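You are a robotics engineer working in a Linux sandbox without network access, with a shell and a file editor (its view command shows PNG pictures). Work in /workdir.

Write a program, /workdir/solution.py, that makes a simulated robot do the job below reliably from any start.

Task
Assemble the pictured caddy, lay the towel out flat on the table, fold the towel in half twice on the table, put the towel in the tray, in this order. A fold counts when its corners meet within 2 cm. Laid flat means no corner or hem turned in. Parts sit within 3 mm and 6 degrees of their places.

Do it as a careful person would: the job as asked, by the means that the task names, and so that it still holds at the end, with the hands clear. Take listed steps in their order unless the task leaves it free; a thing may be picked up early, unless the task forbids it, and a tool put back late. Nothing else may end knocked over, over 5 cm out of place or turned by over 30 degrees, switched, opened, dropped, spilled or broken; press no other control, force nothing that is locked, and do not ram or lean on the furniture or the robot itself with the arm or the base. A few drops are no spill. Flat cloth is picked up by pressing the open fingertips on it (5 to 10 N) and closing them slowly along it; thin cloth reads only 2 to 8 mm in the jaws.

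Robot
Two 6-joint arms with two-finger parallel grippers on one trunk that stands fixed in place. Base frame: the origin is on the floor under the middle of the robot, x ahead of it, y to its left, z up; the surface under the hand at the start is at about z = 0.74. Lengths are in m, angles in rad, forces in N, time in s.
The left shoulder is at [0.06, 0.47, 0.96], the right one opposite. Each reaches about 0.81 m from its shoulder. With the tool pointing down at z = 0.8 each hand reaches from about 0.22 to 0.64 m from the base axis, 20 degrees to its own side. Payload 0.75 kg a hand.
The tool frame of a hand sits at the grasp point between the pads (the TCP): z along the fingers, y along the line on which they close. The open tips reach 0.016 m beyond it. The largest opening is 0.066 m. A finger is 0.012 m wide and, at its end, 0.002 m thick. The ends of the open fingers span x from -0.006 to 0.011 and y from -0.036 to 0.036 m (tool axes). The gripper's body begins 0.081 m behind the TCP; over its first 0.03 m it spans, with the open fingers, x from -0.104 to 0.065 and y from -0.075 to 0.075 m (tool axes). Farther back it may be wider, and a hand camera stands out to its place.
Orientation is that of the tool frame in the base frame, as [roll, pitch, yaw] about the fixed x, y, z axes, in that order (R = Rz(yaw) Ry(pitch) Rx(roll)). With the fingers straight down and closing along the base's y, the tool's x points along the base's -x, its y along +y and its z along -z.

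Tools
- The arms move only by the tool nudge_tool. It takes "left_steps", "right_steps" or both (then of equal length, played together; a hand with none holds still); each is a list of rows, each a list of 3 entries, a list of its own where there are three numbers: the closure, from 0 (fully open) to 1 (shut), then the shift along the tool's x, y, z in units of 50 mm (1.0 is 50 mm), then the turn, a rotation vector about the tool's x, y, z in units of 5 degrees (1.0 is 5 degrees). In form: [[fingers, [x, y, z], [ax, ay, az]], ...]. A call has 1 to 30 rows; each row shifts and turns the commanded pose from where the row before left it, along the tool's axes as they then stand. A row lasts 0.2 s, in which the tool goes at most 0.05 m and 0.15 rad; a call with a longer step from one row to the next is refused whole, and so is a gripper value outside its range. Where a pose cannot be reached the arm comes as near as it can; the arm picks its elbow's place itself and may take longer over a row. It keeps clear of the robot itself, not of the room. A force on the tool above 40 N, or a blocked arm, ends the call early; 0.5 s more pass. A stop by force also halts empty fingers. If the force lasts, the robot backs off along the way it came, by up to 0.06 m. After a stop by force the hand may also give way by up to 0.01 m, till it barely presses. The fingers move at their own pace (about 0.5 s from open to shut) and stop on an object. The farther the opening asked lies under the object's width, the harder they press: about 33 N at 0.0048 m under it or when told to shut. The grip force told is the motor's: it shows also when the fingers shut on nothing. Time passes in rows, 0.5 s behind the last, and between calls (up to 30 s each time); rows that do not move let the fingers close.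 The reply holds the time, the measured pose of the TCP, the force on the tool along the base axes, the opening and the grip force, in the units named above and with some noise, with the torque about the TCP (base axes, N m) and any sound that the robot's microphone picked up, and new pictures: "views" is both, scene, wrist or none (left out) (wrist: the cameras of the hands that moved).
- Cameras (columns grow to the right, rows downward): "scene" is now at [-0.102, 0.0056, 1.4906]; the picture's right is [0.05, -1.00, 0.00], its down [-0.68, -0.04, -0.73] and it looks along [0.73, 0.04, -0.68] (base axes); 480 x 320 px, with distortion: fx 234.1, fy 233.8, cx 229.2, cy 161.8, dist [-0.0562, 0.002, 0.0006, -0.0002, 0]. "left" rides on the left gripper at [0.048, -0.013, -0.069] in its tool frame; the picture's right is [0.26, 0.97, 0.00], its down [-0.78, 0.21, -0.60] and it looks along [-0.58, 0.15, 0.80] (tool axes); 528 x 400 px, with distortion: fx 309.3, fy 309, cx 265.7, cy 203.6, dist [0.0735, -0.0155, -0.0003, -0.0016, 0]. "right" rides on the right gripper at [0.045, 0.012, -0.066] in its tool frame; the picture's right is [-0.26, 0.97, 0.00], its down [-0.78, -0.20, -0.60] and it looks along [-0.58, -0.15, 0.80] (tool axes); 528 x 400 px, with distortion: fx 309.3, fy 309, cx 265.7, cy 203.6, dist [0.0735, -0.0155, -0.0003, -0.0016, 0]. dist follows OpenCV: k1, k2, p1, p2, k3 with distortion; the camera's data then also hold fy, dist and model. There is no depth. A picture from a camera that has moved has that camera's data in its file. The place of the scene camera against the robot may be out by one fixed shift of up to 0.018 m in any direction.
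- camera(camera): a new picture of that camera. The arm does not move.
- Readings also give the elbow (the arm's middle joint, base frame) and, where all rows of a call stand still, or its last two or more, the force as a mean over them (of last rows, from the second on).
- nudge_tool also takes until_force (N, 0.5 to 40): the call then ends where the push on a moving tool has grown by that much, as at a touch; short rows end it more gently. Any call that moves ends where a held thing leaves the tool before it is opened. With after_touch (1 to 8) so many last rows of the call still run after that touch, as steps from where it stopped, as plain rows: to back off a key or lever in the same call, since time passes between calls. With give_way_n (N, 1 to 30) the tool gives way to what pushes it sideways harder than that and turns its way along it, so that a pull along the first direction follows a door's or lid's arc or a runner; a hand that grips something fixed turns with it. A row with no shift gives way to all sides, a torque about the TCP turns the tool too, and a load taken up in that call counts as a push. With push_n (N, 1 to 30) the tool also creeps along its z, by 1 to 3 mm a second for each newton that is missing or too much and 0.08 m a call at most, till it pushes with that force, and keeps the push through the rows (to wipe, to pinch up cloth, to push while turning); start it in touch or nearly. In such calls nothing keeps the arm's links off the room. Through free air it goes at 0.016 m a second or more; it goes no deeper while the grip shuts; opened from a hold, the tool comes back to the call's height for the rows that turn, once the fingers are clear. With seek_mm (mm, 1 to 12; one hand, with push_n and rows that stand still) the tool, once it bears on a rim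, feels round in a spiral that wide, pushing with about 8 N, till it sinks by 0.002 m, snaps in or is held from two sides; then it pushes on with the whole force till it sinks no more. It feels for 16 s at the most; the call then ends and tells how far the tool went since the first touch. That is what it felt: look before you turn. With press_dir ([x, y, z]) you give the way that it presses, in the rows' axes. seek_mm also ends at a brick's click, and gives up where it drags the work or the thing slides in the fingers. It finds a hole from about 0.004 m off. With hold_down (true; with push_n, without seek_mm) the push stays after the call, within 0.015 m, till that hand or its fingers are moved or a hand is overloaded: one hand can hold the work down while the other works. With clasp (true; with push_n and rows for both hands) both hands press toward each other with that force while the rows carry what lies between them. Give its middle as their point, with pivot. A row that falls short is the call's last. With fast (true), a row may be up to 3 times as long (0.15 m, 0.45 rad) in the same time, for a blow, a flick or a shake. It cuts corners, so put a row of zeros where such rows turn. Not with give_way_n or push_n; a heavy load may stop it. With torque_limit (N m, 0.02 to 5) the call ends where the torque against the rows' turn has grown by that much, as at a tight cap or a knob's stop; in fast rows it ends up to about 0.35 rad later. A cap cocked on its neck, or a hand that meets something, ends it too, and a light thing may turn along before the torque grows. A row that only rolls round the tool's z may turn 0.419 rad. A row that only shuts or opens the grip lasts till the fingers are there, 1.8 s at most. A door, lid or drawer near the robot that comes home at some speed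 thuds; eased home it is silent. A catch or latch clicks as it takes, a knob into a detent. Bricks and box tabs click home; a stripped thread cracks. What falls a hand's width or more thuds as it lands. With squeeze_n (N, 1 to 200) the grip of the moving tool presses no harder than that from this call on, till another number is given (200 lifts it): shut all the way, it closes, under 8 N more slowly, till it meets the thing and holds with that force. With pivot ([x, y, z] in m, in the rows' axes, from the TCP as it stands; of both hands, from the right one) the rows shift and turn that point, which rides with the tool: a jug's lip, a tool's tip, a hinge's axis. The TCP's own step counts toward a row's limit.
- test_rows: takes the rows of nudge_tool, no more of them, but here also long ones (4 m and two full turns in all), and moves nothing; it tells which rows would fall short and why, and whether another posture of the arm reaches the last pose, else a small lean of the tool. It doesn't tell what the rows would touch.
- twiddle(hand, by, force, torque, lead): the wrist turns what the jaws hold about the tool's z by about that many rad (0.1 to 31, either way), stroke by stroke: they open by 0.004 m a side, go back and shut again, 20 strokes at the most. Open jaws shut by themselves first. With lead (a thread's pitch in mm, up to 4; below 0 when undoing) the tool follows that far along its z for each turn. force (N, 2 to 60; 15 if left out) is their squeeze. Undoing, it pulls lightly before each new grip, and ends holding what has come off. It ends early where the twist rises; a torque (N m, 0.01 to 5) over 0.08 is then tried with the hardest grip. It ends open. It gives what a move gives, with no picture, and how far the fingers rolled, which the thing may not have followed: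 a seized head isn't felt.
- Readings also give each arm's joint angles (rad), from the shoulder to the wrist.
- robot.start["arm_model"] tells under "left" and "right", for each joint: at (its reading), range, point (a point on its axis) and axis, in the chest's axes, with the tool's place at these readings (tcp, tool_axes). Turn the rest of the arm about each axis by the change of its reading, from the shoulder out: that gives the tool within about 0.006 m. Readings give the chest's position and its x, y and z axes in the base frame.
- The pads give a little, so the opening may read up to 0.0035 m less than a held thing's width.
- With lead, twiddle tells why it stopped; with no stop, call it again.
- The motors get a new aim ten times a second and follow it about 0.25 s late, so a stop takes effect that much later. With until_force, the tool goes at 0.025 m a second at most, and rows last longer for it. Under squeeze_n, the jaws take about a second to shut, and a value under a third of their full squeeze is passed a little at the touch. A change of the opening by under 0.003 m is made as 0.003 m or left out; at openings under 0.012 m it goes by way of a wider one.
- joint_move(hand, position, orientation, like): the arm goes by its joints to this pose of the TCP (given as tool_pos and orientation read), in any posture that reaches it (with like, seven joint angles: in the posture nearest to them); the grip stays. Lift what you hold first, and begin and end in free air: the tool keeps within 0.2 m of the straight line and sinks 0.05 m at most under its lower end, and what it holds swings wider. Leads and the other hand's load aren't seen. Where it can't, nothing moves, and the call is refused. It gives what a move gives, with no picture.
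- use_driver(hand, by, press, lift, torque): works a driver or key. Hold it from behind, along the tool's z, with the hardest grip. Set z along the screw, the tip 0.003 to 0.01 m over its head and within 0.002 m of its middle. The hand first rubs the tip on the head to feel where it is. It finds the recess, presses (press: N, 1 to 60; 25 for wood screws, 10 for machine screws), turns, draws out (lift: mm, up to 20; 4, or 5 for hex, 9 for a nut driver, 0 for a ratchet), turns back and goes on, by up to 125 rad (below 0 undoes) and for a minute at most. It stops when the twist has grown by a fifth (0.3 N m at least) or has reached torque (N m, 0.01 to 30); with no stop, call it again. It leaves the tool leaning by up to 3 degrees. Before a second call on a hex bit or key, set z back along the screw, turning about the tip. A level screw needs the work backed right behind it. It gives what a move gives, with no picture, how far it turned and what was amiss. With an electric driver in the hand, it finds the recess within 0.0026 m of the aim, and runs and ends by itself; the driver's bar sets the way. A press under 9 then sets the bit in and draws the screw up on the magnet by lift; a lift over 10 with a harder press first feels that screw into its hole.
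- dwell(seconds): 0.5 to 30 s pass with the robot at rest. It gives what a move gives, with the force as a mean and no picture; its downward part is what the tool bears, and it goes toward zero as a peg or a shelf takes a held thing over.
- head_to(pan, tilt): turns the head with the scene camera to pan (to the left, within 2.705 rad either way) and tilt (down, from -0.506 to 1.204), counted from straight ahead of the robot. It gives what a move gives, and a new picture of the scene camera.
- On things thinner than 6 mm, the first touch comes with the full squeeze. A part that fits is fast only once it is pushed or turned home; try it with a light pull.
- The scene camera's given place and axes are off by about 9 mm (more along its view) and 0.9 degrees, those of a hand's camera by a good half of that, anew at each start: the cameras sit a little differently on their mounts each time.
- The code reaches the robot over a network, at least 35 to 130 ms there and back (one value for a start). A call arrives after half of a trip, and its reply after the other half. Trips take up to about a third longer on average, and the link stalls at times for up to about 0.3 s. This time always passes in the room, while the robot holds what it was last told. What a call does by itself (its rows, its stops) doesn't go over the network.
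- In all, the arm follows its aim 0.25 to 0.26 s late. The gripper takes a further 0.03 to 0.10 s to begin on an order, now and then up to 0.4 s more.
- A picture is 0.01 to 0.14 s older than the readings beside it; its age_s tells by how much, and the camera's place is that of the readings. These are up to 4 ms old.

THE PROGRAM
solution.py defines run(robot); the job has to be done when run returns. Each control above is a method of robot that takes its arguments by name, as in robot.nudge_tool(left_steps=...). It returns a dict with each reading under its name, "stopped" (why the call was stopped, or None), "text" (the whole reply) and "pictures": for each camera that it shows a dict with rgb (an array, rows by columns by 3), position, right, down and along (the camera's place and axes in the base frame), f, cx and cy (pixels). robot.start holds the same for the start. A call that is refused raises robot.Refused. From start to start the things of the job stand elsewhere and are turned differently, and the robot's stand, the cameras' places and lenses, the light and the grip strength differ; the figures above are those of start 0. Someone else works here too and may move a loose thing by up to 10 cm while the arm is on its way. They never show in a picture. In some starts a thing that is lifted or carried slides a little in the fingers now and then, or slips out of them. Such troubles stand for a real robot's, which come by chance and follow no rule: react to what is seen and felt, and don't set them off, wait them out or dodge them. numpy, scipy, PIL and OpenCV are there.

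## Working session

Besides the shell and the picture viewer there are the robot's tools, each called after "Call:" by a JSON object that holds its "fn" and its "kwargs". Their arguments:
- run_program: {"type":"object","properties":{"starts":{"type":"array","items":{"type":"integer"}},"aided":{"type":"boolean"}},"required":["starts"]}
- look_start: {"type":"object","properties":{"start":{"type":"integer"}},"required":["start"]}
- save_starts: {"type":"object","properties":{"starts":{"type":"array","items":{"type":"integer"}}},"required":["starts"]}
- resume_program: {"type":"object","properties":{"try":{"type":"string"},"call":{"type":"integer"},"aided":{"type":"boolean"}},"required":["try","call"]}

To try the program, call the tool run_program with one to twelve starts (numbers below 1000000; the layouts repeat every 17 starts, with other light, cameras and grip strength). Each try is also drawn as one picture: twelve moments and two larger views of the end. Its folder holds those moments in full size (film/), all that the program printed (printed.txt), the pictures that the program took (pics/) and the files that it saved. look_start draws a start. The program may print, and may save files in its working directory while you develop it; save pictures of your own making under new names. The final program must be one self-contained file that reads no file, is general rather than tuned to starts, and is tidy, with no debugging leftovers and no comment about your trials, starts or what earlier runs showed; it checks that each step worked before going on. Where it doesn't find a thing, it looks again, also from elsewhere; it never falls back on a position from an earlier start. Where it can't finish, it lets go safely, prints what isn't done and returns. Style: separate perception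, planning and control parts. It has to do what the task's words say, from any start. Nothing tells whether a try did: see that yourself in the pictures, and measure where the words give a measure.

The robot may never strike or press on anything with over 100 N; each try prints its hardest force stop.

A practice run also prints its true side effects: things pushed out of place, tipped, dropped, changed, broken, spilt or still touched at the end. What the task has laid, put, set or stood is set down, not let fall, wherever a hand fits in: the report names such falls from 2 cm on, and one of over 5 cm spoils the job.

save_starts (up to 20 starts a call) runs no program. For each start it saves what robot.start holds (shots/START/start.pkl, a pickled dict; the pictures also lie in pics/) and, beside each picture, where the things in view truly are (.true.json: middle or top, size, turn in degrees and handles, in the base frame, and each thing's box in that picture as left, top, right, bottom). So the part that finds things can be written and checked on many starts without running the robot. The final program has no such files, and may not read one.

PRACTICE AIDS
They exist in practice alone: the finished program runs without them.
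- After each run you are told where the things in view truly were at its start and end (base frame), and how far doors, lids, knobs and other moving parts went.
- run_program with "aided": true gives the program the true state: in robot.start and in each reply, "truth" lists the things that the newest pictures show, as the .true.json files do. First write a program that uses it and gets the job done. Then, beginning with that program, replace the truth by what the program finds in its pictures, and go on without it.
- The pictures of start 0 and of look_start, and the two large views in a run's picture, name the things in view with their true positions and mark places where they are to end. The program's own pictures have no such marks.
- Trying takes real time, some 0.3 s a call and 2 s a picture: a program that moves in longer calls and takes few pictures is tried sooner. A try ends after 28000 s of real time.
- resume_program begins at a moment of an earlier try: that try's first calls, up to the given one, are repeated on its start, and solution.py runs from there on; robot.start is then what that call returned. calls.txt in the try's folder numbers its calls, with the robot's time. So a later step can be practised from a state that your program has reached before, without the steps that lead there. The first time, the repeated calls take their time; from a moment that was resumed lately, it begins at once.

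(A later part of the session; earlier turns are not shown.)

```bash
cd /workdir && cat src/52_caddy.py src/34_grasps.py
```

```text
# ======================================================================================
# The task: the caddy
# ======================================================================================

TRACKED = (1e-5, 1e-5, 0.05, 0.004, 0.004, 0.0005)    # how far a thing may lie from where it was last seen
STANDING = (1e-5, 1e-5, 0.03, 0.003, 0.003, 1e-5)     # the same for one that stands on a known level
RELEASED = (0.06, 0.06, 0.04, 0.003, 0.003, 0.002)    # for a part that was let go
IN_HAND = (0.04, 0.08, 0.03, 0.003, 0.001, 0.002)     # and for a part between the fingers
CLEAR = 0.07  # the least clarity of a body that is truly there
MOVES = 26    # the most moves that are spent on the parts


class Assembly:
    """Puts the parts into the caddy with the right hand. The parts that sit are the caddy's cargo,
    the others have bodies of their own."""

    def __init__(self, place):
        self.place, self.rig, self.arm = place, place.rig, place.rig.right
        self.caddy = self.fixtures = self.load = self.taken_at = None
        self.bodies, self.last_at, self.tries, self.misses = {}, {}, collections.Counter(), {}
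        self.passed = set()

    def others(self, without=None):
        return [body for body in [*self.caddy.group(), *self.fixtures, *self.bodies.values()] if body is not without]

    def hints(self, part):
        """Poses at or under which a part that has been handled may be."""
        if part not in self.last_at:
            return []
        return [self.last_at[part]] + [self.caddy.pose() @ part.seat] * (part in self.tries)

    def survey(self, swerve=0.0):
        """Finds the caddy and all parts, from above."""
        self.place.rest(self.arm, opening=OPENING)
        overview, middle = self.rig.look(), np.array([0.52, self.place.tray.place[1] - 0.28])
        views = [overview]
        for x, side in ((0.35, 1), (0.49, 1), (0.63, 1), (0.63, -1), (0.49, -1), (0.35, -1)):
            target = np.array([x, middle[1] + 0.04 * side, TABLE])
            tool = gaze(self.arm.camera.pose(), target + [-0.1 - 0.3 * (x - 0.35), 0.08 * side, 0.29], target, swerve)
            views += self.rig.play(self.arm.plan().goto(tool), look=True)
        self.fixtures = [self.place.tray, self.place.leaflet]
        finder = PartFinder(views, self.fixtures, self.place.bare, middle, 0.36)
        self.fixtures.append(finder.board())
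        self.caddy = finder.caddy(self.caddy)
        self.bodies = {part: finder.part(part.shape, self.hints(part)) for part in (PARTS[1], PARTS[2], PARTS[0], PARTS[3])
                       if part.shape not in self.caddy.cargo}

    def go(self, tool, opening=None, look=False):
        """Takes the hand, with its load, low over the things on the table to a pose."""
        arm, joints = self.arm, self.arm.model.solve(tool)
        if joints is None:
            raise Failure("a place by the caddy is out of reach")
        up, over = Room(arm.model, self.others()).route(arm.joints, joints, self.bulk(opening))
        motion = arm.plan().line(arm.model.tool(up), 0.1).swing(over, opening=opening).line(tool, 0.1)
        return self.rig.play(motion, look=look)

    def bulk(self, opening=None):
        """Points all over the gripper and its load, in the tool frame."""
        points = gripper_points(max(self.arm.width, opening or 0))
        return np.vstack([points, apply(self.load.pose(), filled(self.load.shape.points))]) if self.load else points

    def look_from(self, postures):
        return [self.go(self.arm.model.tool(joints), OPENING, look=True)[0] for joints in shortest_tour(self.arm.joints, postures)]

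    def look_round(self, middle):
        """Close views of a place from three sides."""
        low, high = point(middle - [0.13, 0.12, 0], TABLE + 0.21), point(middle + [0.12, 0.12, 0], TABLE + 0.23)
        return self.look_from(survey_postures(self.arm.model, self.arm.camera.pose(), [middle], low, high, 3))

    def examine(self, part):
        """Finds a part anew, from close by."""
        body = self.bodies[part]
        views = self.look_round(body.middle)
        finder = PartFinder(views, self.others(body), self.place.bare, body.middle, 0.1)
        self.bodies[part] = finder.part(part.shape, [body.pose()])

    def track(self, part, views, spread):
        """Brings the pose of a part up to date."""
        body = self.bodies[part]
        body = self.bodies[part] = above_table(refine(views, body, self.others(body), 40, spread))
        if body.clarity < CLEAR:
            raise Failure(f"the {part.name} is not where it was expected")
        return body

    def behind(self, tool):
        for back in (0.07, 0.055, 0.04):
            if comfortable(self.arm.model.solve(moved := tool @ pose(position=(back / 4, 0, -back)))):
                return moved
        return shifted(tool, 0.03 * UP)

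    def pick_up(self, part, hold, frame):
        arm, before = self.arm, self.bodies[part].pose()
        views = self.go(self.behind(frame @ inverse(hold.frame)), hold.opening, look=True)
        change = self.track(part, views, TRACKED).pose() @ inverse(before)
        rotation, grip = change[:3, :3] @ frame[:3, :3], hold.height * UP
        if part.is_round and before[2, 2] > 0.9:
            rotation = frame[:3, :3]
        tool = pose(rotation, apply(change @ before, grip) - rotation @ grip) @ inverse(hold.frame)
        self.last_at[part] = change @ before
        self.rig.play(arm.plan().line(tool @ pose(position=(0, 0, -0.03)), 0.1).line(tool, 0.05))
        arm.land(tool, 0.0025, (1, 1, 0.6))
        if separation(arm.tool, tool)[0] > 0.007:
            raise Failure(f"the fingers do not get down to the {part.name}")
        self.rig.grip([arm], 0.0, 4)
        if abs(arm.width + 0.0015 - hold.width) > 0.005:
            raise Failure(f"the {part.name} was not caught")
        self.load, self.taken_at = Body(part.shape, hold.frame, held=True), arm.tool
        del self.bodies[part]
        self.rig.play(arm.plan().shift(0.015 * UP, 0.06))

    def check_load(self, part, views):
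        """Measures how the part lies in the fingers."""
        near, far = (refine(views, self.load, [], 60, widening * np.array(IN_HAND)) for widening in (1, 2.5))
        self.load = far if far.clarity > 1.15 * near.clarity else near
        if self.load.clarity < 1.5 * CLEAR:
            raise Failure(f"the {part.name} has slipped in the fingers")

    def tool_for(self, part, frame):
        """The tool pose, near the present one, that has the load at a twin of a pose."""
        spin = bearing((inverse(frame) @ self.arm.tool @ self.load.pose())[:3, 0])
        spin = spin if part.is_round else np.round(spin / np.pi) * np.pi
        return frame @ pose(rot_z(spin)) @ inverse(self.load.pose())

    def beside(self, goal):
        """A pose next to the one that has the load at a goal, from which the hand's camera sees
        the caddy past the load."""
        room, bulk = Room(self.arm.model, self.others()), self.bulk()
        for height, across in itertools.product(np.arange(0.04, 0.13, 0.015), (0.55, -0.6, 0.3, -0.3, 0.0)):
            tool = shifted(goal, (TABLE + height - goal[2, 3]) * UP) @ inverse(self.load.pose())
            camera = tool @ self.arm.camera.pose()
            toward, sight = self.caddy.middle - camera[:3, 3], camera[:3, :3] @ [across, -0.42, 1.0]
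            tool = shifted(tool, toward - sight * toward[2] / sight[2])
            if comfortable(self.arm.model.solve(tool)) and room.clearance(apply(tool, bulk)) > 0.01:
                return tool
        return shifted(goal, 0.07 * UP) @ inverse(self.load.pose())

    def insert(self, part, goal):
        """Sets the load into its seat."""
        arm, before = self.arm, self.caddy
        views = self.go(self.beside(goal), look=True)
        self.check_load(part, views)
        self.caddy = refine(views, before, [self.load, *self.bodies.values()], 25, STANDING)
        if self.caddy.clarity < 0.8 * CLEAR or length(self.caddy.middle - before.middle) > 0.006:
            raise Failure("the caddy is not where it was seen")
        goal = shifted(self.caddy.pose() @ inverse(before.pose()) @ goal, -self.misses.get(part, 0 * UP))
        above, *frames = part.way_in(goal, (goal - arm.model.shoulder)[:3, 3])
        self.check_load(part, self.go(self.tool_for(part, above), look=True))
        arm.settle(self.tool_for(part, above), 0.0008)
        motion = arm.plan()
        for frame in frames:
            tool = self.tool_for(part, frame)
            motion.line(tool, rows=max(3, motion.rows_to(tool, 0.03))).wait(1)
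        self.rig.play(motion)
        if part.is_tight:
            arm.settle(tool, 0.0015)
        else:
            arm.land(tool)
        if arm.tool[2, 3] - tool[2, 3] > 0.005:
            raise Failure(f"the {part.name} does not go into its seat")

    def set_down(self, tool):
        self.go(shifted(tool, 0.012 * UP))
        self.rig.play(self.arm.plan().line(tool, 0.03))

    def set_free(self, part, hold):
        """Opens the fingers, backs off and looks."""
        arm, tool = self.arm, self.arm.tool
        self.last_at[part] = tool @ self.load.pose()
        self.bodies[part], self.load = Body(part.shape, self.last_at[part]), None
        self.rig.grip([arm], hold.opening, 4)
        motion = arm.plan().line(tool @ pose(position=(0, 0, -0.03)), 0.06).line(self.behind(tool), 0.1)
        return self.rig.play(motion, look=True)

    def judge(self, part, views):
        """Measures how a part lies on the caddy, and counts it as cargo if it sits well. Where no rim
        guides it, the next try allows for its offset."""
        frame = pose_on(views, self.caddy.loose(STANDING), self.track(part, views, RELEASED), RELEASED)
        offset, tilt, spin = part.misplacement(frame)
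        seated = abs(offset[2]) < 0.004 and tilt < 0.07
        allowed = 0.0035 if part.is_tight else min(0.0027, 0.0015 + 0.0002 * self.tries[part])
        if seated and length(offset[:2]) < allowed + 0.0007 * (part in self.passed) and abs(spin) < 0.07:
            self.caddy.cargo[part.shape] = part.seat @ pose(rot_z(spin), offset * [1, 1, 0])
            self.passed.add(part)
            del self.bodies[part]
        elif seated and not part.is_tight:
            miss = np.clip(self.caddy.pose()[:3, :3] @ offset, -0.003, 0.003) * [1, 1, 0]
            self.misses[part] = self.misses.get(part, 0 * UP) + 0.6 * miss

    def inspect(self, part):
        """Looks at a part that has been let go in the caddy, and at those that it may have shifted."""
        views, loose = self.look_round(self.caddy.middle + 0.02 * UP), [each for each in self.passed if not each.is_tight]
        for _ in range(2):
            self.track(part, views, RELEASED)
            self.caddy = refine(views, self.caddy, self.bodies.values(), 25, STANDING)
        self.judge(part, views)
        for other in loose:
            if other is not part and other.shape in self.caddy.cargo:
                self.bodies[other] = Body(other.shape, self.caddy.pose() @ self.caddy.cargo.pop(other.shape))
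                self.judge(other, views)

    def choose(self, part):
        """A transfer that takes a part to its seat or else to a place from where it can be taken
        there, and whether it is the first. Only if it has to be, the fingers brush other things."""
        body, goal = self.bodies[part], self.caddy.pose() @ part.seat
        spots = [body.middle[:2] * [0, 1] + [x, y] for y in np.arange(0, -0.3, -0.04) for x in (0.5, 0.44)]
        for margin in (0.002, -0.004):
            room = Room(self.arm.model, self.others(body), margin)
            if transfer := room.transfer(part, body.pose(), goal):
                return *transfer, True
            if transfer := room.stopover(part, body.pose(), goal, spots):
                return *transfer, False
        raise Failure(f"the {part.name} is out of reach")

    def move(self, part):
        """Takes a part one stage toward its seat."""
        if self.bodies[part].pose()[2, 2] < 0.95 or self.bodies[part].clarity < 1.3 * CLEAR:
            self.examine(part)
        if min(self.bodies[part].clarity, self.caddy.clarity) < CLEAR:
            raise Failure(f"the {part.name} or the caddy was not found")
        hold, start, end, direct = self.choose(part)
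        self.pick_up(part, hold, start)
        if direct:
            self.tries[part] += 1
            self.insert(part, end)
            self.set_free(part, hold)
            self.inspect(part)
        else:
            self.check_load(part, self.go(shifted(end @ inverse(hold.frame), 0.02 * UP), look=True))
            self.set_down(self.tool_for(part, end))
            self.track(part, self.set_free(part, hold), Body.FREE)

    def put_back(self):
        """Sets whatever the hand holds down where it was taken, and raises the hand."""
        arm = self.arm
        if self.load:
            with contextlib.suppress(Failure):
                self.rig.call("dwell", seconds=0.5)
                if arm.width > 0.02:
                    self.set_down(self.taken_at)
            part = next(part for part in PARTS if part.shape is self.load.shape)
            self.last_at[part], self.load = arm.tool @ self.load.pose(), None
        self.rig.grip([arm], min(OPENING, max(arm.opening, arm.width + 0.015)), 4)
        raised = Room(arm.model, []).raised(arm.joints, gripper_points(OPENING), TABLE + 0.12)
        self.rig.play(arm.plan().line(arm.model.tool(raised), 0.1))

    def missing(self):
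        return [part for part in PARTS if not self.caddy or part.shape not in self.caddy.cargo]

    def assemble(self):
        """Puts in the parts in the leaflet's order. After any trouble it looks at everything anew."""
        lost, surveys = True, 0
        for _ in range(MOVES):
            try:
                if lost:
                    self.put_back()
                    self.survey(0.5 * (surveys > 0) * (-1)**surveys)
                    lost, surveys = False, surveys + 1
                self.move(self.missing()[0])
            except Failure as failure:
                lost = True
                report(failure)
            if not self.missing():
                break
        self.put_back()
        self.place.rest(self.arm, opening=OPENING)
        if self.missing():
            raise Failure(f"the {self.missing()[0].name} could not be put in its place")
# ======================================================================================
# Planning: how to hold, carry and set down the parts of the caddy
# ======================================================================================

# A part's pose in the tool frame, the height on it at which it is gripped, its width there, and
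# how far the fingers open to take it and to let it go.
Hold = collections.namedtuple("Hold", "cost frame height width opening")


class Part:
    """A part of the caddy. Its `seat` is given in the caddy's frame, and lies `sunk` below the
    rim round it. Each of its `grips` is a height on it and its width there."""

    def __init__(self, name, shape, seat, sunk, grips, is_round=False, is_tight=False):
        self.name, self.shape, self.seat, self.sunk = name, shape, pose(position=seat), sunk
        self.grips, self.is_round, self.is_tight = grips, is_round, is_tight

    def twins(self, frame):
        """The poses in which the part looks as it does at this one."""
        return [frame @ pose(rot_z(spin)) for spin in np.linspace(0, 2 * np.pi, 24 if self.is_round else 2, endpoint=False)]

    def holds(self):
        """The ways to hold it, cheapest first. The hand's camera sees more of a part that leans away from it."""
        pitches = np.arange(-2.2, 2.21, 0.1) if self.is_round else np.arange(-0.5, 0.51, 0.1)
        holds = []
        for (height, width), pitch, (spare, cost) in itertools.product(self.grips, pitches, ((0.022, 0.0), (0.011, 0.3))):
            rotation = rot_y(-pitch) @ pointing_down(0.0)
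            frame = pose(rotation, [0.003, 0, FINGER_TIP - GRIP_DEPTH] - height * rotation[:, 2])
            holds.append(Hold(cost + abs(pitch) * (1.0 if pitch > 0 else 2.0), frame, height, width, min(OPENING, width + spare)))
        return sorted(holds, key=lambda hold: hold.cost)

    def way_in(self, goal, outward):
        """The part's poses on its way into its seat. Into a tight one it comes down tipped and a
        little short, slides outward till its low corner meets the rim, and is levelled there."""
        above = (self.sunk + 0.005) * UP
        if not self.is_tight:
            return [shifted(goal, above), goal]
        way = max((goal[:3, :3] @ unit([x, y, 0]) for x in (1, -1) for y in (1, -1)), key=outward.dot)
        corner = max(apply(goal, self.shape.points * [1, 1, 0]), key=way.dot)
        tip = turn(0.17 * np.cross(UP, way))
        tipped, low = pose(tip, corner - tip @ corner) @ goal, 0.0025 * UP
        return [shifted(tipped, shift) for shift in (above - 0.0045 * way, low - 0.0045 * way, low + 0.003 * way)] + [
            shifted(goal, 0.002 * way - 0.001 * UP)]

    def misplacement(self, frame):
        """The offset, tilt and spin of the part against its seat, for a pose in the caddy's frame."""
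        frame = inverse(self.seat) @ frame
        offset = apply(frame, self.shape.middle) - self.shape.middle
        spin = 0.0 if self.is_round else wrap(bearing(frame[:3, 0]), np.pi)
        return offset, np.arccos(np.clip(frame[2, 2], -1, 1)), spin


GRIP_DEPTH = 0.008  # how far the fingertips reach past the place at which they grip
PARTS = [Part("soap grid", GRID, (WELL_X, 0, CADDY_FLOOR), CADDY_TOP - CADDY_FLOOR, [(0.019, 0.056)], is_tight=True),
         Part("cup", CUP, (RING_X, 0, CADDY_FLOOR), CADDY_TOP - CADDY_FLOOR, [(0.038, 0.052)], is_round=True, is_tight=True),
         Part("soap", SOAP, (WELL_X, 0, CADDY_FLOOR + 0.02), 0.0, [(0.018, 0.044)]),
         Part("brush", BRUSH, (RING_X, 0, CADDY_FLOOR + 0.0037), 0.047, [(0.07, 0.026), (0.026, 0.038)], is_round=True)]
FACES = np.array([np.cos(rise) * heading(way) + np.sin(rise) * UP
                  for rise in (0, 0.47) for way in np.arange(16) * np.pi / 8] + [UP, -UP])


def gripper_points(opening):
    """Points all over the gripper, in the tool frame."""
    fingers = [[x, side * (opening / 2 + y), FINGER_TIP - up] for side in (1, -1)
               for up in (0, 0.008, 0.017, 0.028, 0.04, 0.055, 0.075)
               for x in np.linspace(-0.003 - 0.35 * up, 0.01 + 0.2 * up, 3) for y in (0, 0.003 + 0.42 * up)]
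    body = itertools.product(np.linspace(-0.104, 0.065, 7), np.linspace(-0.075, 0.075, 6), [-0.081])
    wrist = [circle(0.06, z)[::4] for z in (-0.15, -0.2)]
    return np.vstack([fingers, list(body), HOUSING, *wrist])


class Room:
    """The free space over the table and between some bodies. The gripper keeps a `margin` from them."""

    def __init__(self, model, bodies, margin=0.002):
        self.model, self.margin, self.blocks = model, margin, []
        for body in bodies:
            frame = body.pose()
            normals = FACES @ frame[:3, :3].T
            for solid in body.shape.solids:
                self.blocks.append((normals, (filled(solid) @ FACES.T).max(0) + normals @ frame[:3, 3]))

    def clearance(self, points):
        gaps = [(points @ normals.T - limits).max(1).min() for normals, limits in self.blocks]
        return min([points[:, 2].min() - TABLE + self.margin, *gaps])

    def effort(self, tool, points):
        """How awkward it is to bring the gripper to a pose; infinite if it can't be done."""
        if abs(tool[2, 1]) > 0.35 or tool[2, 2] > -0.3:
            return np.inf
        joints = self.model.solve(tool)
        if not comfortable(joints) or joints[4] > 1.98 or self.model.solve(shifted(tool, 0.03 * UP)) is None:
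            return np.inf
        clearance = min(self.clearance(apply(tool, points - [0, 0, back])) for back in (0, 0.025))
        if clearance < self.margin:
            return np.inf
        return (0.1 * abs(joints[5]) + 0.2 * abs(joints[3]) + 1.5 * abs(tool[2, 1]) + 15 * max(0, stretch(joints) - 0.57)
                + 100 * max(0, 0.007 - clearance))

    def easiest(self, frames, hold):
        """The least effort for holding a part at one of some poses, and that pose."""
        points, to_tool = np.vstack([gripper_points(hold.opening), gripper_points(hold.width)]), inverse(hold.frame)
        return min(((self.effort(frame @ to_tool, points), frame) for frame in frames), key=lambda entry: entry[0])

    def transfer(self, part, start, goal):
        """The easiest way to take a part from one pose to another: the hold, and the twins of the two
        poses that go with it. None if there is no way. A block is righted by the fingers as they shut."""
        rolls = [0] if part.is_round else [0, -0.07, 0.07, -0.15, 0.15, -0.3, 0.3]
        pivot = pose(position=part.grips[0][0] * UP)
        starts = [twin @ pivot @ pose(turn([roll, 0, 0])) @ inverse(pivot) for twin in part.twins(start) for roll in rolls]
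        least, best = np.inf, None
        for hold in part.holds():
            if hold.cost < least:
                taking, taken = self.easiest(starts, hold)
                setting, put = self.easiest(part.twins(goal), hold) if hold.cost + taking < least else (np.inf, None)
                if hold.cost + taking + setting < least:
                    least, best = hold.cost + taking + setting, (hold, taken, put)
        return best

    def stopover(self, part, start, goal, spots):
        """A transfer that lays a part down at one of some spots, from where it can go on to its goal."""
        tilts = [np.pi / 2 + 0.1 * (part.shape is BRUSH)] if part.is_round else [0.0]
        for spot, tilt, yaw in itertools.product(spots, tilts, np.pi + np.array([0, 1, -1, 2, -2, 3, -3]) * np.pi / 6):
            frame = lying(part.shape, spot, rot_z(yaw) @ rot_y(tilt), TABLE)
            swerved = (lying(part.shape, spot, rot_z(yaw + swerve) @ rot_y(tilt), TABLE) for swerve in (-0.15, 0.15))
            if self.clearance(apply(frame, part.shape.points) + 0.03 * UP) > 0.025 and all(
                    self.transfer(part, each, goal) for each in swerved) and (plan := self.transfer(part, start, frame)):
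                return plan
        return None

    def raised(self, joints, points, level):
        """A posture above this one in which the points on the tool are no lower than a level."""
        tool = self.model.tool(joints)
        rise = max(0.0, level - apply(tool, points)[:, 2].min())
        inward = unit((self.model.shoulder - tool)[:3, 3] * [1, 1, 0])
        for drawn_in in np.arange(0, 0.06, 0.005):
            if (lifted := self.model.solve(shifted(tool, rise * UP + drawn_in * inward), joints)) is not None:
                return lifted
        raise Failure("the hand cannot be raised")

    def route(self, start, end, points):
        """Two postures, straight above the given ones, between which the arm can swing freely."""
        for level in TABLE + np.arange(0.03, 0.2, 0.01):
            ends = [self.raised(joints, points, level) for joints in (start, end)]
            if all(self.clearance(apply(self.model.tool(joints), points)) > 0.012 and clear_of_stand(joints)
                   for joints in np.linspace(*ends, 20)[1:-1]):
                break
        return ends
```

```bash
cd /workdir && cat dev/tw.py dev/wrap.py dev/exp/w11.py dev/exp/c2.py dev/cw.py; cat dev/sub.py
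```

```text
def truec(): return apply(W.toMine,W.rig.robot.truth['towel']['own_corners']) if 'towel' in W.rig.robot.truth else np.zeros((4,3))
def _pinched(r,rig,poses,bite):
    rig.look(); c=truec()
    for a,T in poses.items():
        a.look(); d=c-a.tips; k=np.linalg.norm(d,axis=1).argmin()
        note('  pinch #',rig.robot.n,a.side[0],mm(bite[:2]),'at',mm(fingertips(T)[:2]),'ax',round(np.degrees(bearing(T[:3,1]))),'lean',round(np.degrees(np.arccos(min(1,-T[2,2])))),'w',a.width,'c',k,mm(d[k]),[mm(x) for j,x in enumerate(d) if j!=k and length(x)<.06])
after(globals(),'pinch',_pinched)
after(Sheet,'__init__',lambda r,s,o:o.area>.03 and s.flaw<.035 and note('  sheet',mm(s.sides),'yaw',round(np.degrees(s.yaw)),'flaw',mm(s.flaw),'blunt',mm([t.bluntness for t in s.tips]),'ang',[round(np.degrees(t.angle)) for t in s.tips],'area',round(o.area/TOWEL_LENGTH/TOWEL_WIDTH,2)))
after(Hem,'__init__',lambda r,s,o,y:s.length>.3 and note('  hem',mm(s.length),'wav',mm(s.waviness),[round(np.degrees(t.angle)) for t in s.tips],s.neat,'area',round(o.area/TOWEL_LENGTH/TOWEL_WIDTH,2)))
after(globals(),'uppermost_peak',lambda r,*a:note('  left peak on top #',W.rig.robot.n,r))
after(TowelHands,'survey',lambda r,s:corners(W,'survey',False))
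after(Spreading,'trail',lambda r,s,*a:(corners(W,'trail',False),r and note('  tail',mm(s.lane.local(r[0].place)),'dist',mm(length(r[0].place-s.left.tips[:2])),'angle',round(np.degrees(r[0].angle)))))
after(Spreading,'lay_diagonal',lambda r,s,m:corners(W,'diagonal',False))
after(Spreading,'upper_peak',lambda r,s,o:note('  peak',mm(r.place),round(np.degrees(r.angle))))
after(Spreading,'free_corner',lambda r,s,o:note('  free',mm(r[0].place),round(np.degrees(r[0].angle)),round(r[0].roughness*1000,1)))
def report(f): note('RETRY #',W.rig.robot.n,f,'<-',' '.join(x.name for x in traceback.extract_tb(f.__traceback__) if x.name!='new'))
after(Spreading,'fling_flat',lambda r,s,x:note('MOVE fling',mm(x)))
after(Spreading,'turn_hem_in',lambda r,s,x:note('MOVE turn',mm(x)))
_so=smooth_out
def smooth_out(rig,arms,out):
    corners(W,'  before wipe'); note('   tips',[mm(a.tips-[0,0,TABLE]) for a in arms]); _so(rig,arms,out)
def spread(tag):
    c=truec(); D=np.linalg.norm(c[:,None]-c[None],axis=2); note(tag,'#',W.rig.robot.n,'t',round(W.rig.reading['t']),pairs(),W.rig.robot.truth.get('towel',{}).get('lies_open'))
after(TowelHands,'slide_corner',lambda r,s,a,c:note('MOVE slide',a.side,mm(s.lane.local(c))))
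after(Spreading,'fetch',lambda r,s,o:note('MOVE fetch'))
after(Spreading,'hang',lambda r,s,t:note('  hang',mm([r,s.span]),s.left.read('ft_force').round().tolist()))
after(globals(),'far_corners',lambda r,o,g,y:note('  far #',W.rig.robot.n,mm(r),'guess',mm(g),'true',mm(truec()[:,:2])))
after(globals(),'left_out',lambda r,v,o,t:note('  left_out #',W.rig.robot.n,r))
after(Folding,'turn_strip',lambda r,s,sh:r and (spread('DONE turn_strip'),note('  strip',mm([s.lane.local(c) for c in r.corners]))))
after(Folding,'turn_round',lambda r,s,*a:note('MOVE drag',round(np.degrees(a[2]))))
after(Workplace,'follow_tray',lambda r,s,v:(s.tray is not getattr(s,'old',s.tray) and note('TRAY MOVED',s.tray.place,s.old.place),setattr(s,'old',s.tray)))
after(Folding,'advance',lambda r,s,sh,step,size:spread('DONE '+step.__name__))
def pairs():
    c=truec(); return {f'{i}{j}':mm([length(c[i,:2]-c[j,:2]),length(c[i]-c[j])]) for i in range(4) for j in range(i) if length(c[i]-c[j])<.12}
after(Folding,'move_tray',lambda r,s,g,tol:note('  tray at #',W.rig.robot.n,mm(s.place.tray.place),round(s.place.tray.yaw,2),'goal',mm(g[:3,3]),round(bearing(g[:3,0]),2),'true',(t:=W.rig.robot.truth.get('tray') or W.rig.robot.truth.get('towel tray')) and (mm(apply(W.toMine,t.get('centre') or t['top'])),t.get('yaw'))))
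def _dog(r,s,near,inward):
    c=truec(); k=np.linalg.norm(c[:,:2]-r[0],axis=1).argmin(); note('  EAR #',W.rig.robot.n,'c',k,'gap',mm(r[1]),'true in',mm((c[k,:2]-r[0])@heading(inward)[:2]),'z',mm(c[k,2]-TABLE),'at',mm(r[0]))
after(Outline,'dog_ear',_dog)
after(globals(),'iron',lambda r,rig,a,*x:note('MOVE iron',a.side))
after(Folding,'turn_packet',lambda r,s,sh:(spread('DONE turn_packet'),note('  packet',mm(r.corners),round(r.axis,2))))
def closeups(s,arm,places,tag):
    try:
        for p in places: s.look_down(arm,[p]); note('  closeup #',W.rig.robot.n,tag)
    except Failure as e: note('no closeup',e)
    W.rest(arm)
def inward(sh,idx,by=.03): return [sh.corners[i]+by*1.4*unit(sh.corners.mean(0)-sh.corners[i]) for i in idx]
def _tray(r,s,sh):
    W.rest(*s.arms); corners(W,'tray'); spread('TRAY'); note('  local',mm(apply(inverse(W.tray.pose()),truec())))
after(Folding,'put_in_tray',_tray)
import pickle, time, traceback, os
np.set_printoptions(precision=4,suppress=True,linewidth=200)
def note(*a):
    with open('notes.txt','a') as f: print(*a,file=f)
LIMIT=[1e9,1e9]; T0=time.time()
class Log:
    def __init__(s,robot):
        s.r=robot; s.Refused=robot.Refused; s.start=robot.start; s.n=0; s.truth={}; s.f=open('log.pkl','wb'); s.put('start',{},robot.start)
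    def put(s,n,k,r):
        pickle.dump((n,k,r),s.f); s.f.flush()
        for t in r.get('truth',[]): s.truth[t['name']]=t
    def __getattr__(s,n):
        def f(**k):
            t=time.time(); r=getattr(s.r,n)(**k); r['wall']=time.time()-t; s.n+=1; s.put(n,k,r)
            if r.get('t',0)>LIMIT[0] or time.time()-T0>LIMIT[1]: raise RuntimeError('time limit')
            if r.get('stopped'): note('  stop #',s.n,r['stopped'][:70])
            return r
        return f
def guarded(fn):
    def run(robot):
        cv2.setNumThreads(1); t=time.time()
        try: fn(Log(robot))
        except Exception as e: note(traceback.format_exc()); print('EXC',repr(e)[:100])
        note('wall',round(time.time()-t),'cpu',round(time.process_time()))
    return run
def unknowns_of(rig): return rig.left.model.unknowns+rig.right.model.unknowns+[rig.camera.mount]
def save_state(w,key):
    rig=w.rig; pickle.dump(([u.value for u in unknowns_of(rig)],[b.pose() for b in (w.tray,w.near_edge,w.left_edge)],w.toMine,rig.camera.seat,rig.camera.wood),open(key,'wb'))
def load_state(w,key):
    rig=w.rig; vals,poses,w.toMine,rig.camera.seat,rig.camera.wood=pickle.load(open(key,'rb'))
    for u,v in zip(unknowns_of(rig),vals): u.value[:]=v
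    w.tray,w.near_edge,w.left_edge=[Body(s,p) for s,p in zip((TRAY,TABLE_EDGE,TABLE_EDGE),poses)]
def setup(robot,fresh=False):
    global W
    num=os.getcwd().split('start')[-1]; key='/workdir/dev/cache/h%s.pkl'%num; k0='/workdir/dev/cache/start_%s.pkl'%num; now=robot.start
    if now['t']>0: robot.start=pickle.load(open(k0,'rb'))
    else: pickle.dump(now,open(k0,'wb'))
    rig=Rig(robot); W=w=Workplace(rig); rig.reading.update(now); w.number=int(num)
    for a in (rig.left,rig.right): a.opening=0. if a.read('gripper_force')>3 or a.width<.001 else min(a.width+.0003,OPENING)
    if os.path.exists(key) and not fresh:
        if now['t']==0: rig.aim_head(); w.rest(rig.left,rig.right)
        load_state(w,key); w.leaflet=Body(LEAFLET,pickle.load(open(key+'l','rb'))) if os.path.exists(key+'l') else spot_leaflet(rig.look())
    else:
        w.calibrate(); note('cal',[round(b.support,2) for b in (w.tray,w.near_edge,w.left_edge)])
        R=rot_z(w.near_edge.yaw-np.pi); w.toMine=np.eye(4); t=robot.truth.get('tray') or robot.truth.get('towel tray')
        if t: w.toMine=pose(R,w.tray.place-R@point(t.get('centre') or t['top'],TABLE))
        save_state(w,key); pickle.dump(w.leaflet.pose(),open(key+'l','wb'))
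    return rig,w
def corners(w,tag='',look=True):
    if 'towel' not in w.rig.robot.truth: return note(tag,'#',w.rig.robot.n)
    if look: w.rig.look()
    t=w.rig.robot.truth['towel']; c=apply(w.toMine,t['own_corners'])
    note(tag,'#',w.rig.robot.n,'t',round(w.rig.reading['t']),((c-[0,0,TABLE])*1000).round().astype(int).tolist(),'open',t.get('lies_open'),'top',t['top_z'])
    return c
def after(owner,name,fn):
    old=owner[name] if isinstance(owner,dict) else getattr(owner,name)
    def new(*a,**k):
        r=old(*a,**k); fn(r,*a,**k); return r
    if isinstance(owner,dict): owner[name]=new
    else: setattr(owner,name,new)
mm=lambda x:np.round(np.array(x)*1000).astype(int).tolist()
def _advance(s,sheet,step,size):
    for _ in range(3):
        try: step(sheet)
        except Failure as failure: report(failure); s.let_go()
        before,sheet=sheet,Sheet(s.survey()); spread('DONE '+step.__name__)
        if sheet.measures(*size,.045):
            closeups(s,s.left,inward(sheet,(2,3) if step.__name__=='fold_sheet' else (2,),.02),step.__name__)
            return sheet
        if not sheet.measures(*before.sides[:2]): break
    raise Failure('the towel does not lie as it should')
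Folding.advance=_advance
after(Spreading,'lay_flat',lambda r,s,**k:spread('FLAT'))
after(Spreading,'take_tip',lambda r,s,*a:note('  gentle',s.gentle))
FLIPS=1
@guarded
def run(robot):
    rig,w=setup(robot); note('began',time.strftime('%H:%M:%S')); LIMIT[1]=3100
    for _ in range(5):
        try: put_towel_away(w); spread('END'); closeups(Folding(w),rig.right,[truec().mean(0)],'tray')
        except Failure as e: report(e)
        except (ValueError,IndexError,cv2.error) as e: note('BUG',traceback.format_exc()); Folding(w).let_go()
@guarded
def run(robot):
    LIMIT[0]=800; rig,w=setup(robot)
    Assembly(w).assemble()
    rig.look()
    note('END',*[p.name+' '+seat_truth(p) for p in PARTS])
TN={'soap grid':'soap grid','cup':'brush cup','soap':'olive soap','brush':'pot brush'}
def cmpb(name,frame,shape,b):
    t=W.rig.robot.truth.get(name)
    if not t: return '%s c%.2f'%(name.split()[-1][:4],b.clarity)
    mid=shape.middle*[1,1,0]+[0,0,.01] if shape is GRID else shape.middle
    y=np.degrees(wrap(bearing(frame[:3,0])-np.radians(t['yaw']),np.pi))
    return '%s c%.2f %s t%.0f/%d'%(name.split()[-1][:4],b.clarity,mm(apply(frame,mid)-apply(W.toMine,t['centre'])),np.degrees(np.arccos(min(1,frame[2,2]))),t['tilt'])+(' y%.1f'%y if shape in (CADDY,GRID,SOAP) else '')
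def seat_truth(part):
    T=W.rig.robot.truth; c,t=T.get('sink caddy'),T.get(TN[part.name])
    if not c or not t: return ''
    d=rot_z(-np.radians(c['yaw']))@(np.array(t['centre'])-c['centre'])-part.seat[:3,3]*[1,1,0]
    return 'TRUE %s foot %d tilt %d'%(np.round(d[:2]*1000,1).tolist(),round(t['foot_top_z'][0]*1000-740),t['tilt'])+('' if part.is_round else ' yaw %d'%round(wrap(t['yaw']-c['yaw'],180)))
after(Assembly,'survey',lambda r,s,*a:note('survey #',W.rig.robot.n,cmpb('sink caddy',s.caddy.pose(),CADDY,s.caddy),*[cmpb(TN[p.name],b.pose(),p.shape,b) for p,b in s.bodies.items()]))
after(Assembly,'track',lambda b,s,p,v,sp:note(' track #',W.rig.robot.n,cmpb(TN[p.name],b.pose(),p.shape,b)))
after(Assembly,'pick_up',lambda r,s,p,h,f:(setattr(s,'H',h),note(' picked #',W.rig.robot.n,'w',s.arm.width,'pitch %.1f'%np.arctan2(h.frame[0,2],-h.frame[2,2]))))
def _load(r,s,p,v):
    d=s.load.pose()@inverse(s.H.frame); g=s.H.height*UP
    note(' load #',W.rig.robot.n,cmpb(TN[p.name],s.arm.tool@s.load.pose(),p.shape,s.load),'inhand',mm(apply(s.load.pose(),g)-apply(s.H.frame,g)),np.degrees(turn_vector(d[:3,:3])).round().astype(int).tolist())
after(Assembly,'check_load',_load)
def _sits(r,p,f):
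    note('SITS #',W.rig.robot.n,'t',round(W.rig.reading['t']),p.name,np.round((apply(f,p.shape.middle)-apply(p.seat,p.shape.middle))*1000,1).tolist(),'a%.1f'%np.degrees(r[1]),seat_truth(p))
after(Part,'misplacement',_sits)
after(Assembly,'examine',lambda r,s,p:note(' examine #',W.rig.robot.n,cmpb(TN[p.name],s.bodies[p].pose(),p.shape,s.bodies[p])))
def _ref(b,views,g,*a):
    if b.shape is CADDY and len(views)<2: note('  cad',len(views),cmpb('sink caddy',b.pose(),CADDY,b),b.shown)
after(globals(),'refine',_ref)
after(Assembly,'insert',lambda r,s,p,g:note(' in #',W.rig.robot.n,np.round(1000*(s.arm.tool@s.load.pose()-s.caddy.pose()@p.seat)[:3,3],1).tolist(),'F',s.arm.read('ft_force').tolist()))
def sub(f,a,b,n=1):
    f='/workdir/'+f; s=open(f).read(); assert s.count(a)>=1,(f,a); open(f,'w').write(s.replace(a,b) if n==0 else s.replace(a,b,n))
def cut(f,a,b,new):
    "replaces from the start of a up to (not including) b; b=None: to the end"
    f='/workdir/'+f; s=open(f).read(); i=s.index(a); j=len(s) if b is None else s.index(b,i+1); open(f,'w').write(s[:i]+new+s[j:])
```

```bash
cd /workdir && cat src/23_parts.py; sh dev/n.sh 062 'RETRY' 150 | grep -A14 -E 'start15' | head -30
```

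```text
# ======================================================================================
# Perception: the parts of the caddy
# ======================================================================================

def inside_footprint(body, places, margin):
    """Whether places on the table lie under a body, or within a margin of it."""
    corners = np.float32(apply(body.pose(), body.shape.points)[:, :2])
    hull = cv2.convexHull(corners)[:, 0]
    sides = unit(np.roll(hull, -1, 0) - hull)
    normals = np.c_[sides[:, 1], -sides[:, 0]]
    return (places[..., :2] @ normals.T - (hull * normals).sum(1)).max(-1) < margin


def filled(points):
    """The points of a shape, and those under them on its base."""
    return np.vstack([points, points * [1, 1, 0]])


def lying(shape, place, rotation, level, anchor=None):
    """The pose in which a shape has its middle, or another point, over a place and its lowest point on a level."""
    anchor = shape.middle if anchor is None else anchor
    points = filled(shape.points) - anchor
    return pose(rotation, point(place, level - (points @ rotation.T)[:, 2].min()) - rotation @ anchor)


def clarity(views, body, others):
    """How well the edges of a body and its cargo stand out in the views."""
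    return scan(views, body.group(), Unknown(*np.zeros(6)), 10, others)


def refine(views, guess, others, reach=20, spread=Body.FREE):
    """The body round a guess whose edges fit those in the views. Since edges are easily taken for
    their neighbours, a fit far from the guess has to be clearly better than a near one."""
    fits = []
    for width in np.multiply.outer((0.3, 1.0), spread):
        body = guess.loose(width)
        scan(views, body.group(), body.error, reach, others)
        fits.append(body := body.loose(width))
        fit(views, body.group(), [3, 2, 2], others)
        body.clarity = clarity(views, body, others)
    near, far = fits
    return far if far.clarity > 1.12 * near.clarity else near


def pose_on(views, carrier, body, spread):
    """The pose of a body in the frame of another. The views' own errors are fitted along with it."""
    for _ in range(2):
        for view in views:
            scan([view], carrier.group() + [body], view.error, 10)
        body = refine(views, body, carrier.group(), 20, spread)
        fit(views, carrier.group() + [body], [4, 3, 2, 2], calibrate=[view.error for view in views])
    return inverse(carrier.pose()) @ body.pose()


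def above_table(body):
    """The body, raised by as much as it reaches into the table."""
    depth = TABLE - apply(body.pose(), filled(body.shape.points))[:, 2].min()
    body.origin = shifted(body.origin, max(0.0, depth) * UP)
    return body


def bristliness(view):
    """High where a picture shows small patches that are much darker than the wood round them,
    and higher where fine light and dark streaks alternate."""
    light, wood = view.tones[..., 2], np.float32((view.likeness(WOOD, 0.06) > 0.5) & view.clear)
    level = cv2.blur(light * wood, (81, 81)) / np.maximum(cv2.blur(wood, (81, 81)), 0.01)
    dark = np.minimum(cv2.morphologyEx(light, cv2.MORPH_CLOSE, disc(9)), level) - light
    streaks = np.minimum(*(cv2.blur(cv2.morphologyEx(light, hat, disc(3)), (7, 7)) for hat in (cv2.MORPH_TOPHAT, cv2.MORPH_BLACKHAT)))
    return (np.clip(dark / 0.25 - 0.6, 0, 1) + 2 * np.clip(streaks / 0.04 - 0.7, 0, 1)) * (view.tones[..., 1] > -0.1)


def coloured(colour, tolerance):
    return lambda view: view.likeness(colour, tolerance) > 0.35


# How a thing stands out: an image that is 1 on a patch of it, the outline of that patch, its
# height over the table and its middle on the thing; and the tilts at which the thing may rest,
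# each with the number of directions in which to try it.
Mark = collections.namedtuple("Mark", "image line height middle tilts")
BLOCK_TILTS = ((0, 1), (0.2, 4), (0.4, 4))
MARKS = {BOARD: Mark(coloured(YELLOW, 0.07), outline(0.095, 0.09, 0), BOARD_HEIGHT, None, ()),
         CADDY: Mark(lambda view: np.maximum(whiteness(view), view.likeness(OLIVE, 0.07)), outline(0.082, 0.038, 0), 0.018, None, ()),
         CUP: Mark(coloured(TEAL, 0.42), circle(0.026, 0), 0.045, CUP.middle, ((0, 1), (0.27, 8), (np.pi / 2, 12), (np.pi, 1))),
         SOAP: Mark(coloured(OLIVE, 0.085), outline(0.034, 0.022, 0), 0.027, SOAP.middle, BLOCK_TILTS),
         GRID: Mark(whiteness, outline(0.04, 0.028, 0), 0.027, GRID.middle, BLOCK_TILTS),
         BRUSH: Mark(bristliness, circle(0.017, 0), 0.019, 0.007 * UP, ((0, 1), (1.1, 16), (1.4, 16), (1.68, 24)))}


class PartFinder:
    """Finds the caddy and its parts in views of the table, within an extent round a middle. What
    is known or has been found is left out of the search."""

    def __init__(self, views, known, bare, middle, extent):
        self.views, self.others = views, list(known)
        self.chart = Chart(middle[:2] - extent, middle[:2] + extent, 0.003)
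        self.bare = bare(self.chart.xy)

    def spot(self, shape):
        """The place and yaw of a thing's mark. The cup and the soap show also on the caddy."""
        mark, free = MARKS[shape], self.bare.copy()
        for body in self.others:
            if body.shape is LEAFLET:
                behind, aside = np.moveaxis((self.chart.xy - body.place[:2]) @ body.pose()[:2, :2], -1, 0)
                free &= (behind < (-0.035 if shape.colour == WHITE else -0.005)) | (np.abs(aside) > 0.23 + 0.6 * behind)
            elif body.shape is not BOARD and shape not in (CUP, SOAP):
                free &= ~inside_footprint(body, self.chart.xy, 0.005)
        share, count = self.chart.merge(self.views, [mark.image(view) for view in self.views], TABLE + mark.height)
        yaws = [0.0] if shape in (CUP, BRUSH) else np.radians(np.arange(0, 180, 4))
        return self.chart.match(share * free * count / (count + 0.5), mark.line, yaws, 0.013)[1:]

    def best(self, guesses, spread, sure=()):
        """The body that fits best, from the most promising guesses and those that are sure to be tried.
        Most things stand level."""
        scores = [scan(self.views, guess.group(), guess.error, 24, self.others) for guess in guesses]
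        guesses = [guesses[i] for i in {0, *np.argsort(scores)[-4:]}]
        bodies = [refine(self.views, guess, self.others, 10, spread) for guess in [*guesses, *sure]]
        body = max(bodies, key=lambda body: body.clarity * (1.2 if abs(body.pose()[2, 2]) > 0.997 else 1.0))
        self.others += body.group()
        return body

    def board(self):
        xy, yaw = self.spot(BOARD)
        return Body(BOARD, pose(rot_z(yaw), point(xy, TABLE)))

    def caddy(self, before=None):
        """If the caddy was seen before, it still has that cargo, and its ring points the same way."""
        xy, yaw = self.spot(CADDY)
        spread = (1e-5, 1e-5, 0.04, 0.004, 0.004, 1e-6)
        yaws, cargo = ([before.yaw + wrap(yaw - before.yaw, np.pi)], before.cargo) if before else ([yaw, yaw + np.pi], {})
        guesses = [Body(CADDY, pose(rot_z(yaw), point(xy, TABLE)), spread, cargo=cargo) for yaw in yaws]
        return self.best(guesses, spread, [before] if before else [])

    def part(self, shape, hints=()):
        """A part, which lies by its mark, at one of the hinted poses or under it."""
        mark, guesses = MARKS[shape], []
        spread = (0.06, 0.06, 0.1, 0.006, 0.006, 0.004)
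        for xy, yaw in [self.spot(shape)] + [(apply(hint, mark.middle)[:2], bearing(hint[:3, 0])) for hint in hints]:
            on_caddy = any(body.shape is CADDY and inside_footprint(body, xy, 0.01) for body in self.others)
            for level in TABLE + np.array([0.004, 0.014, 0.024][:3 if on_caddy else 1]):
                for tilt, count in mark.tilts:
                    for way in yaw + 2 * np.pi * np.arange(count) / count:
                        rotation = turn(tilt * heading(way)) @ rot_z(yaw)
                        guesses.append(Body(shape, lying(shape, xy, rotation, level, mark.middle), spread))
        return above_table(self.best(guesses, Body.FREE, [Body(shape, hint) for hint in hints]))
== 062_start15
RETRY # 62 the towel is not where it was seen <- lay_flat take_diagonal take_tip tip_toward
RETRY # 75 a place on the towel is out of reach <- lay_flat take_diagonal take_tip tip_pinch edge_pinch pinch_pose
RETRY # 274 a move ended early: it fell short <- lay_flat take_near_side take_side pinch press_down bear play
RETRY # 360 a place on the towel is out of reach <- lay_flat take_diagonal take_tip tip_pinch edge_pinch pinch_pose
RETRY # 375 a place on the towel is out of reach <- lay_flat take_diagonal take_tip tip_pinch edge_pinch pinch_pose
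RETRY # 387 a place on the towel is out of reach <- lay_flat take_diagonal take_tip tip_pinch edge_pinch pinch_pose
== 062_start16
RETRY # 59 a move ended early: stopped in row 12 (left hand): the held thing left the tool; the commanded pose is now the measured one <- lay_flat fli
== 062_start2
RETRY # 296 a move ended early: it fell short <- lay_flat take_near_side take_side pinch press_down bear play
== 062_start22
== 062_start26
RETRY # 441 the towel's far side did not come within reach <- _advance fold_strip fold
RETRY # 447 the towel does not lie as it should <- put_towel_away fold_twice _advance
```

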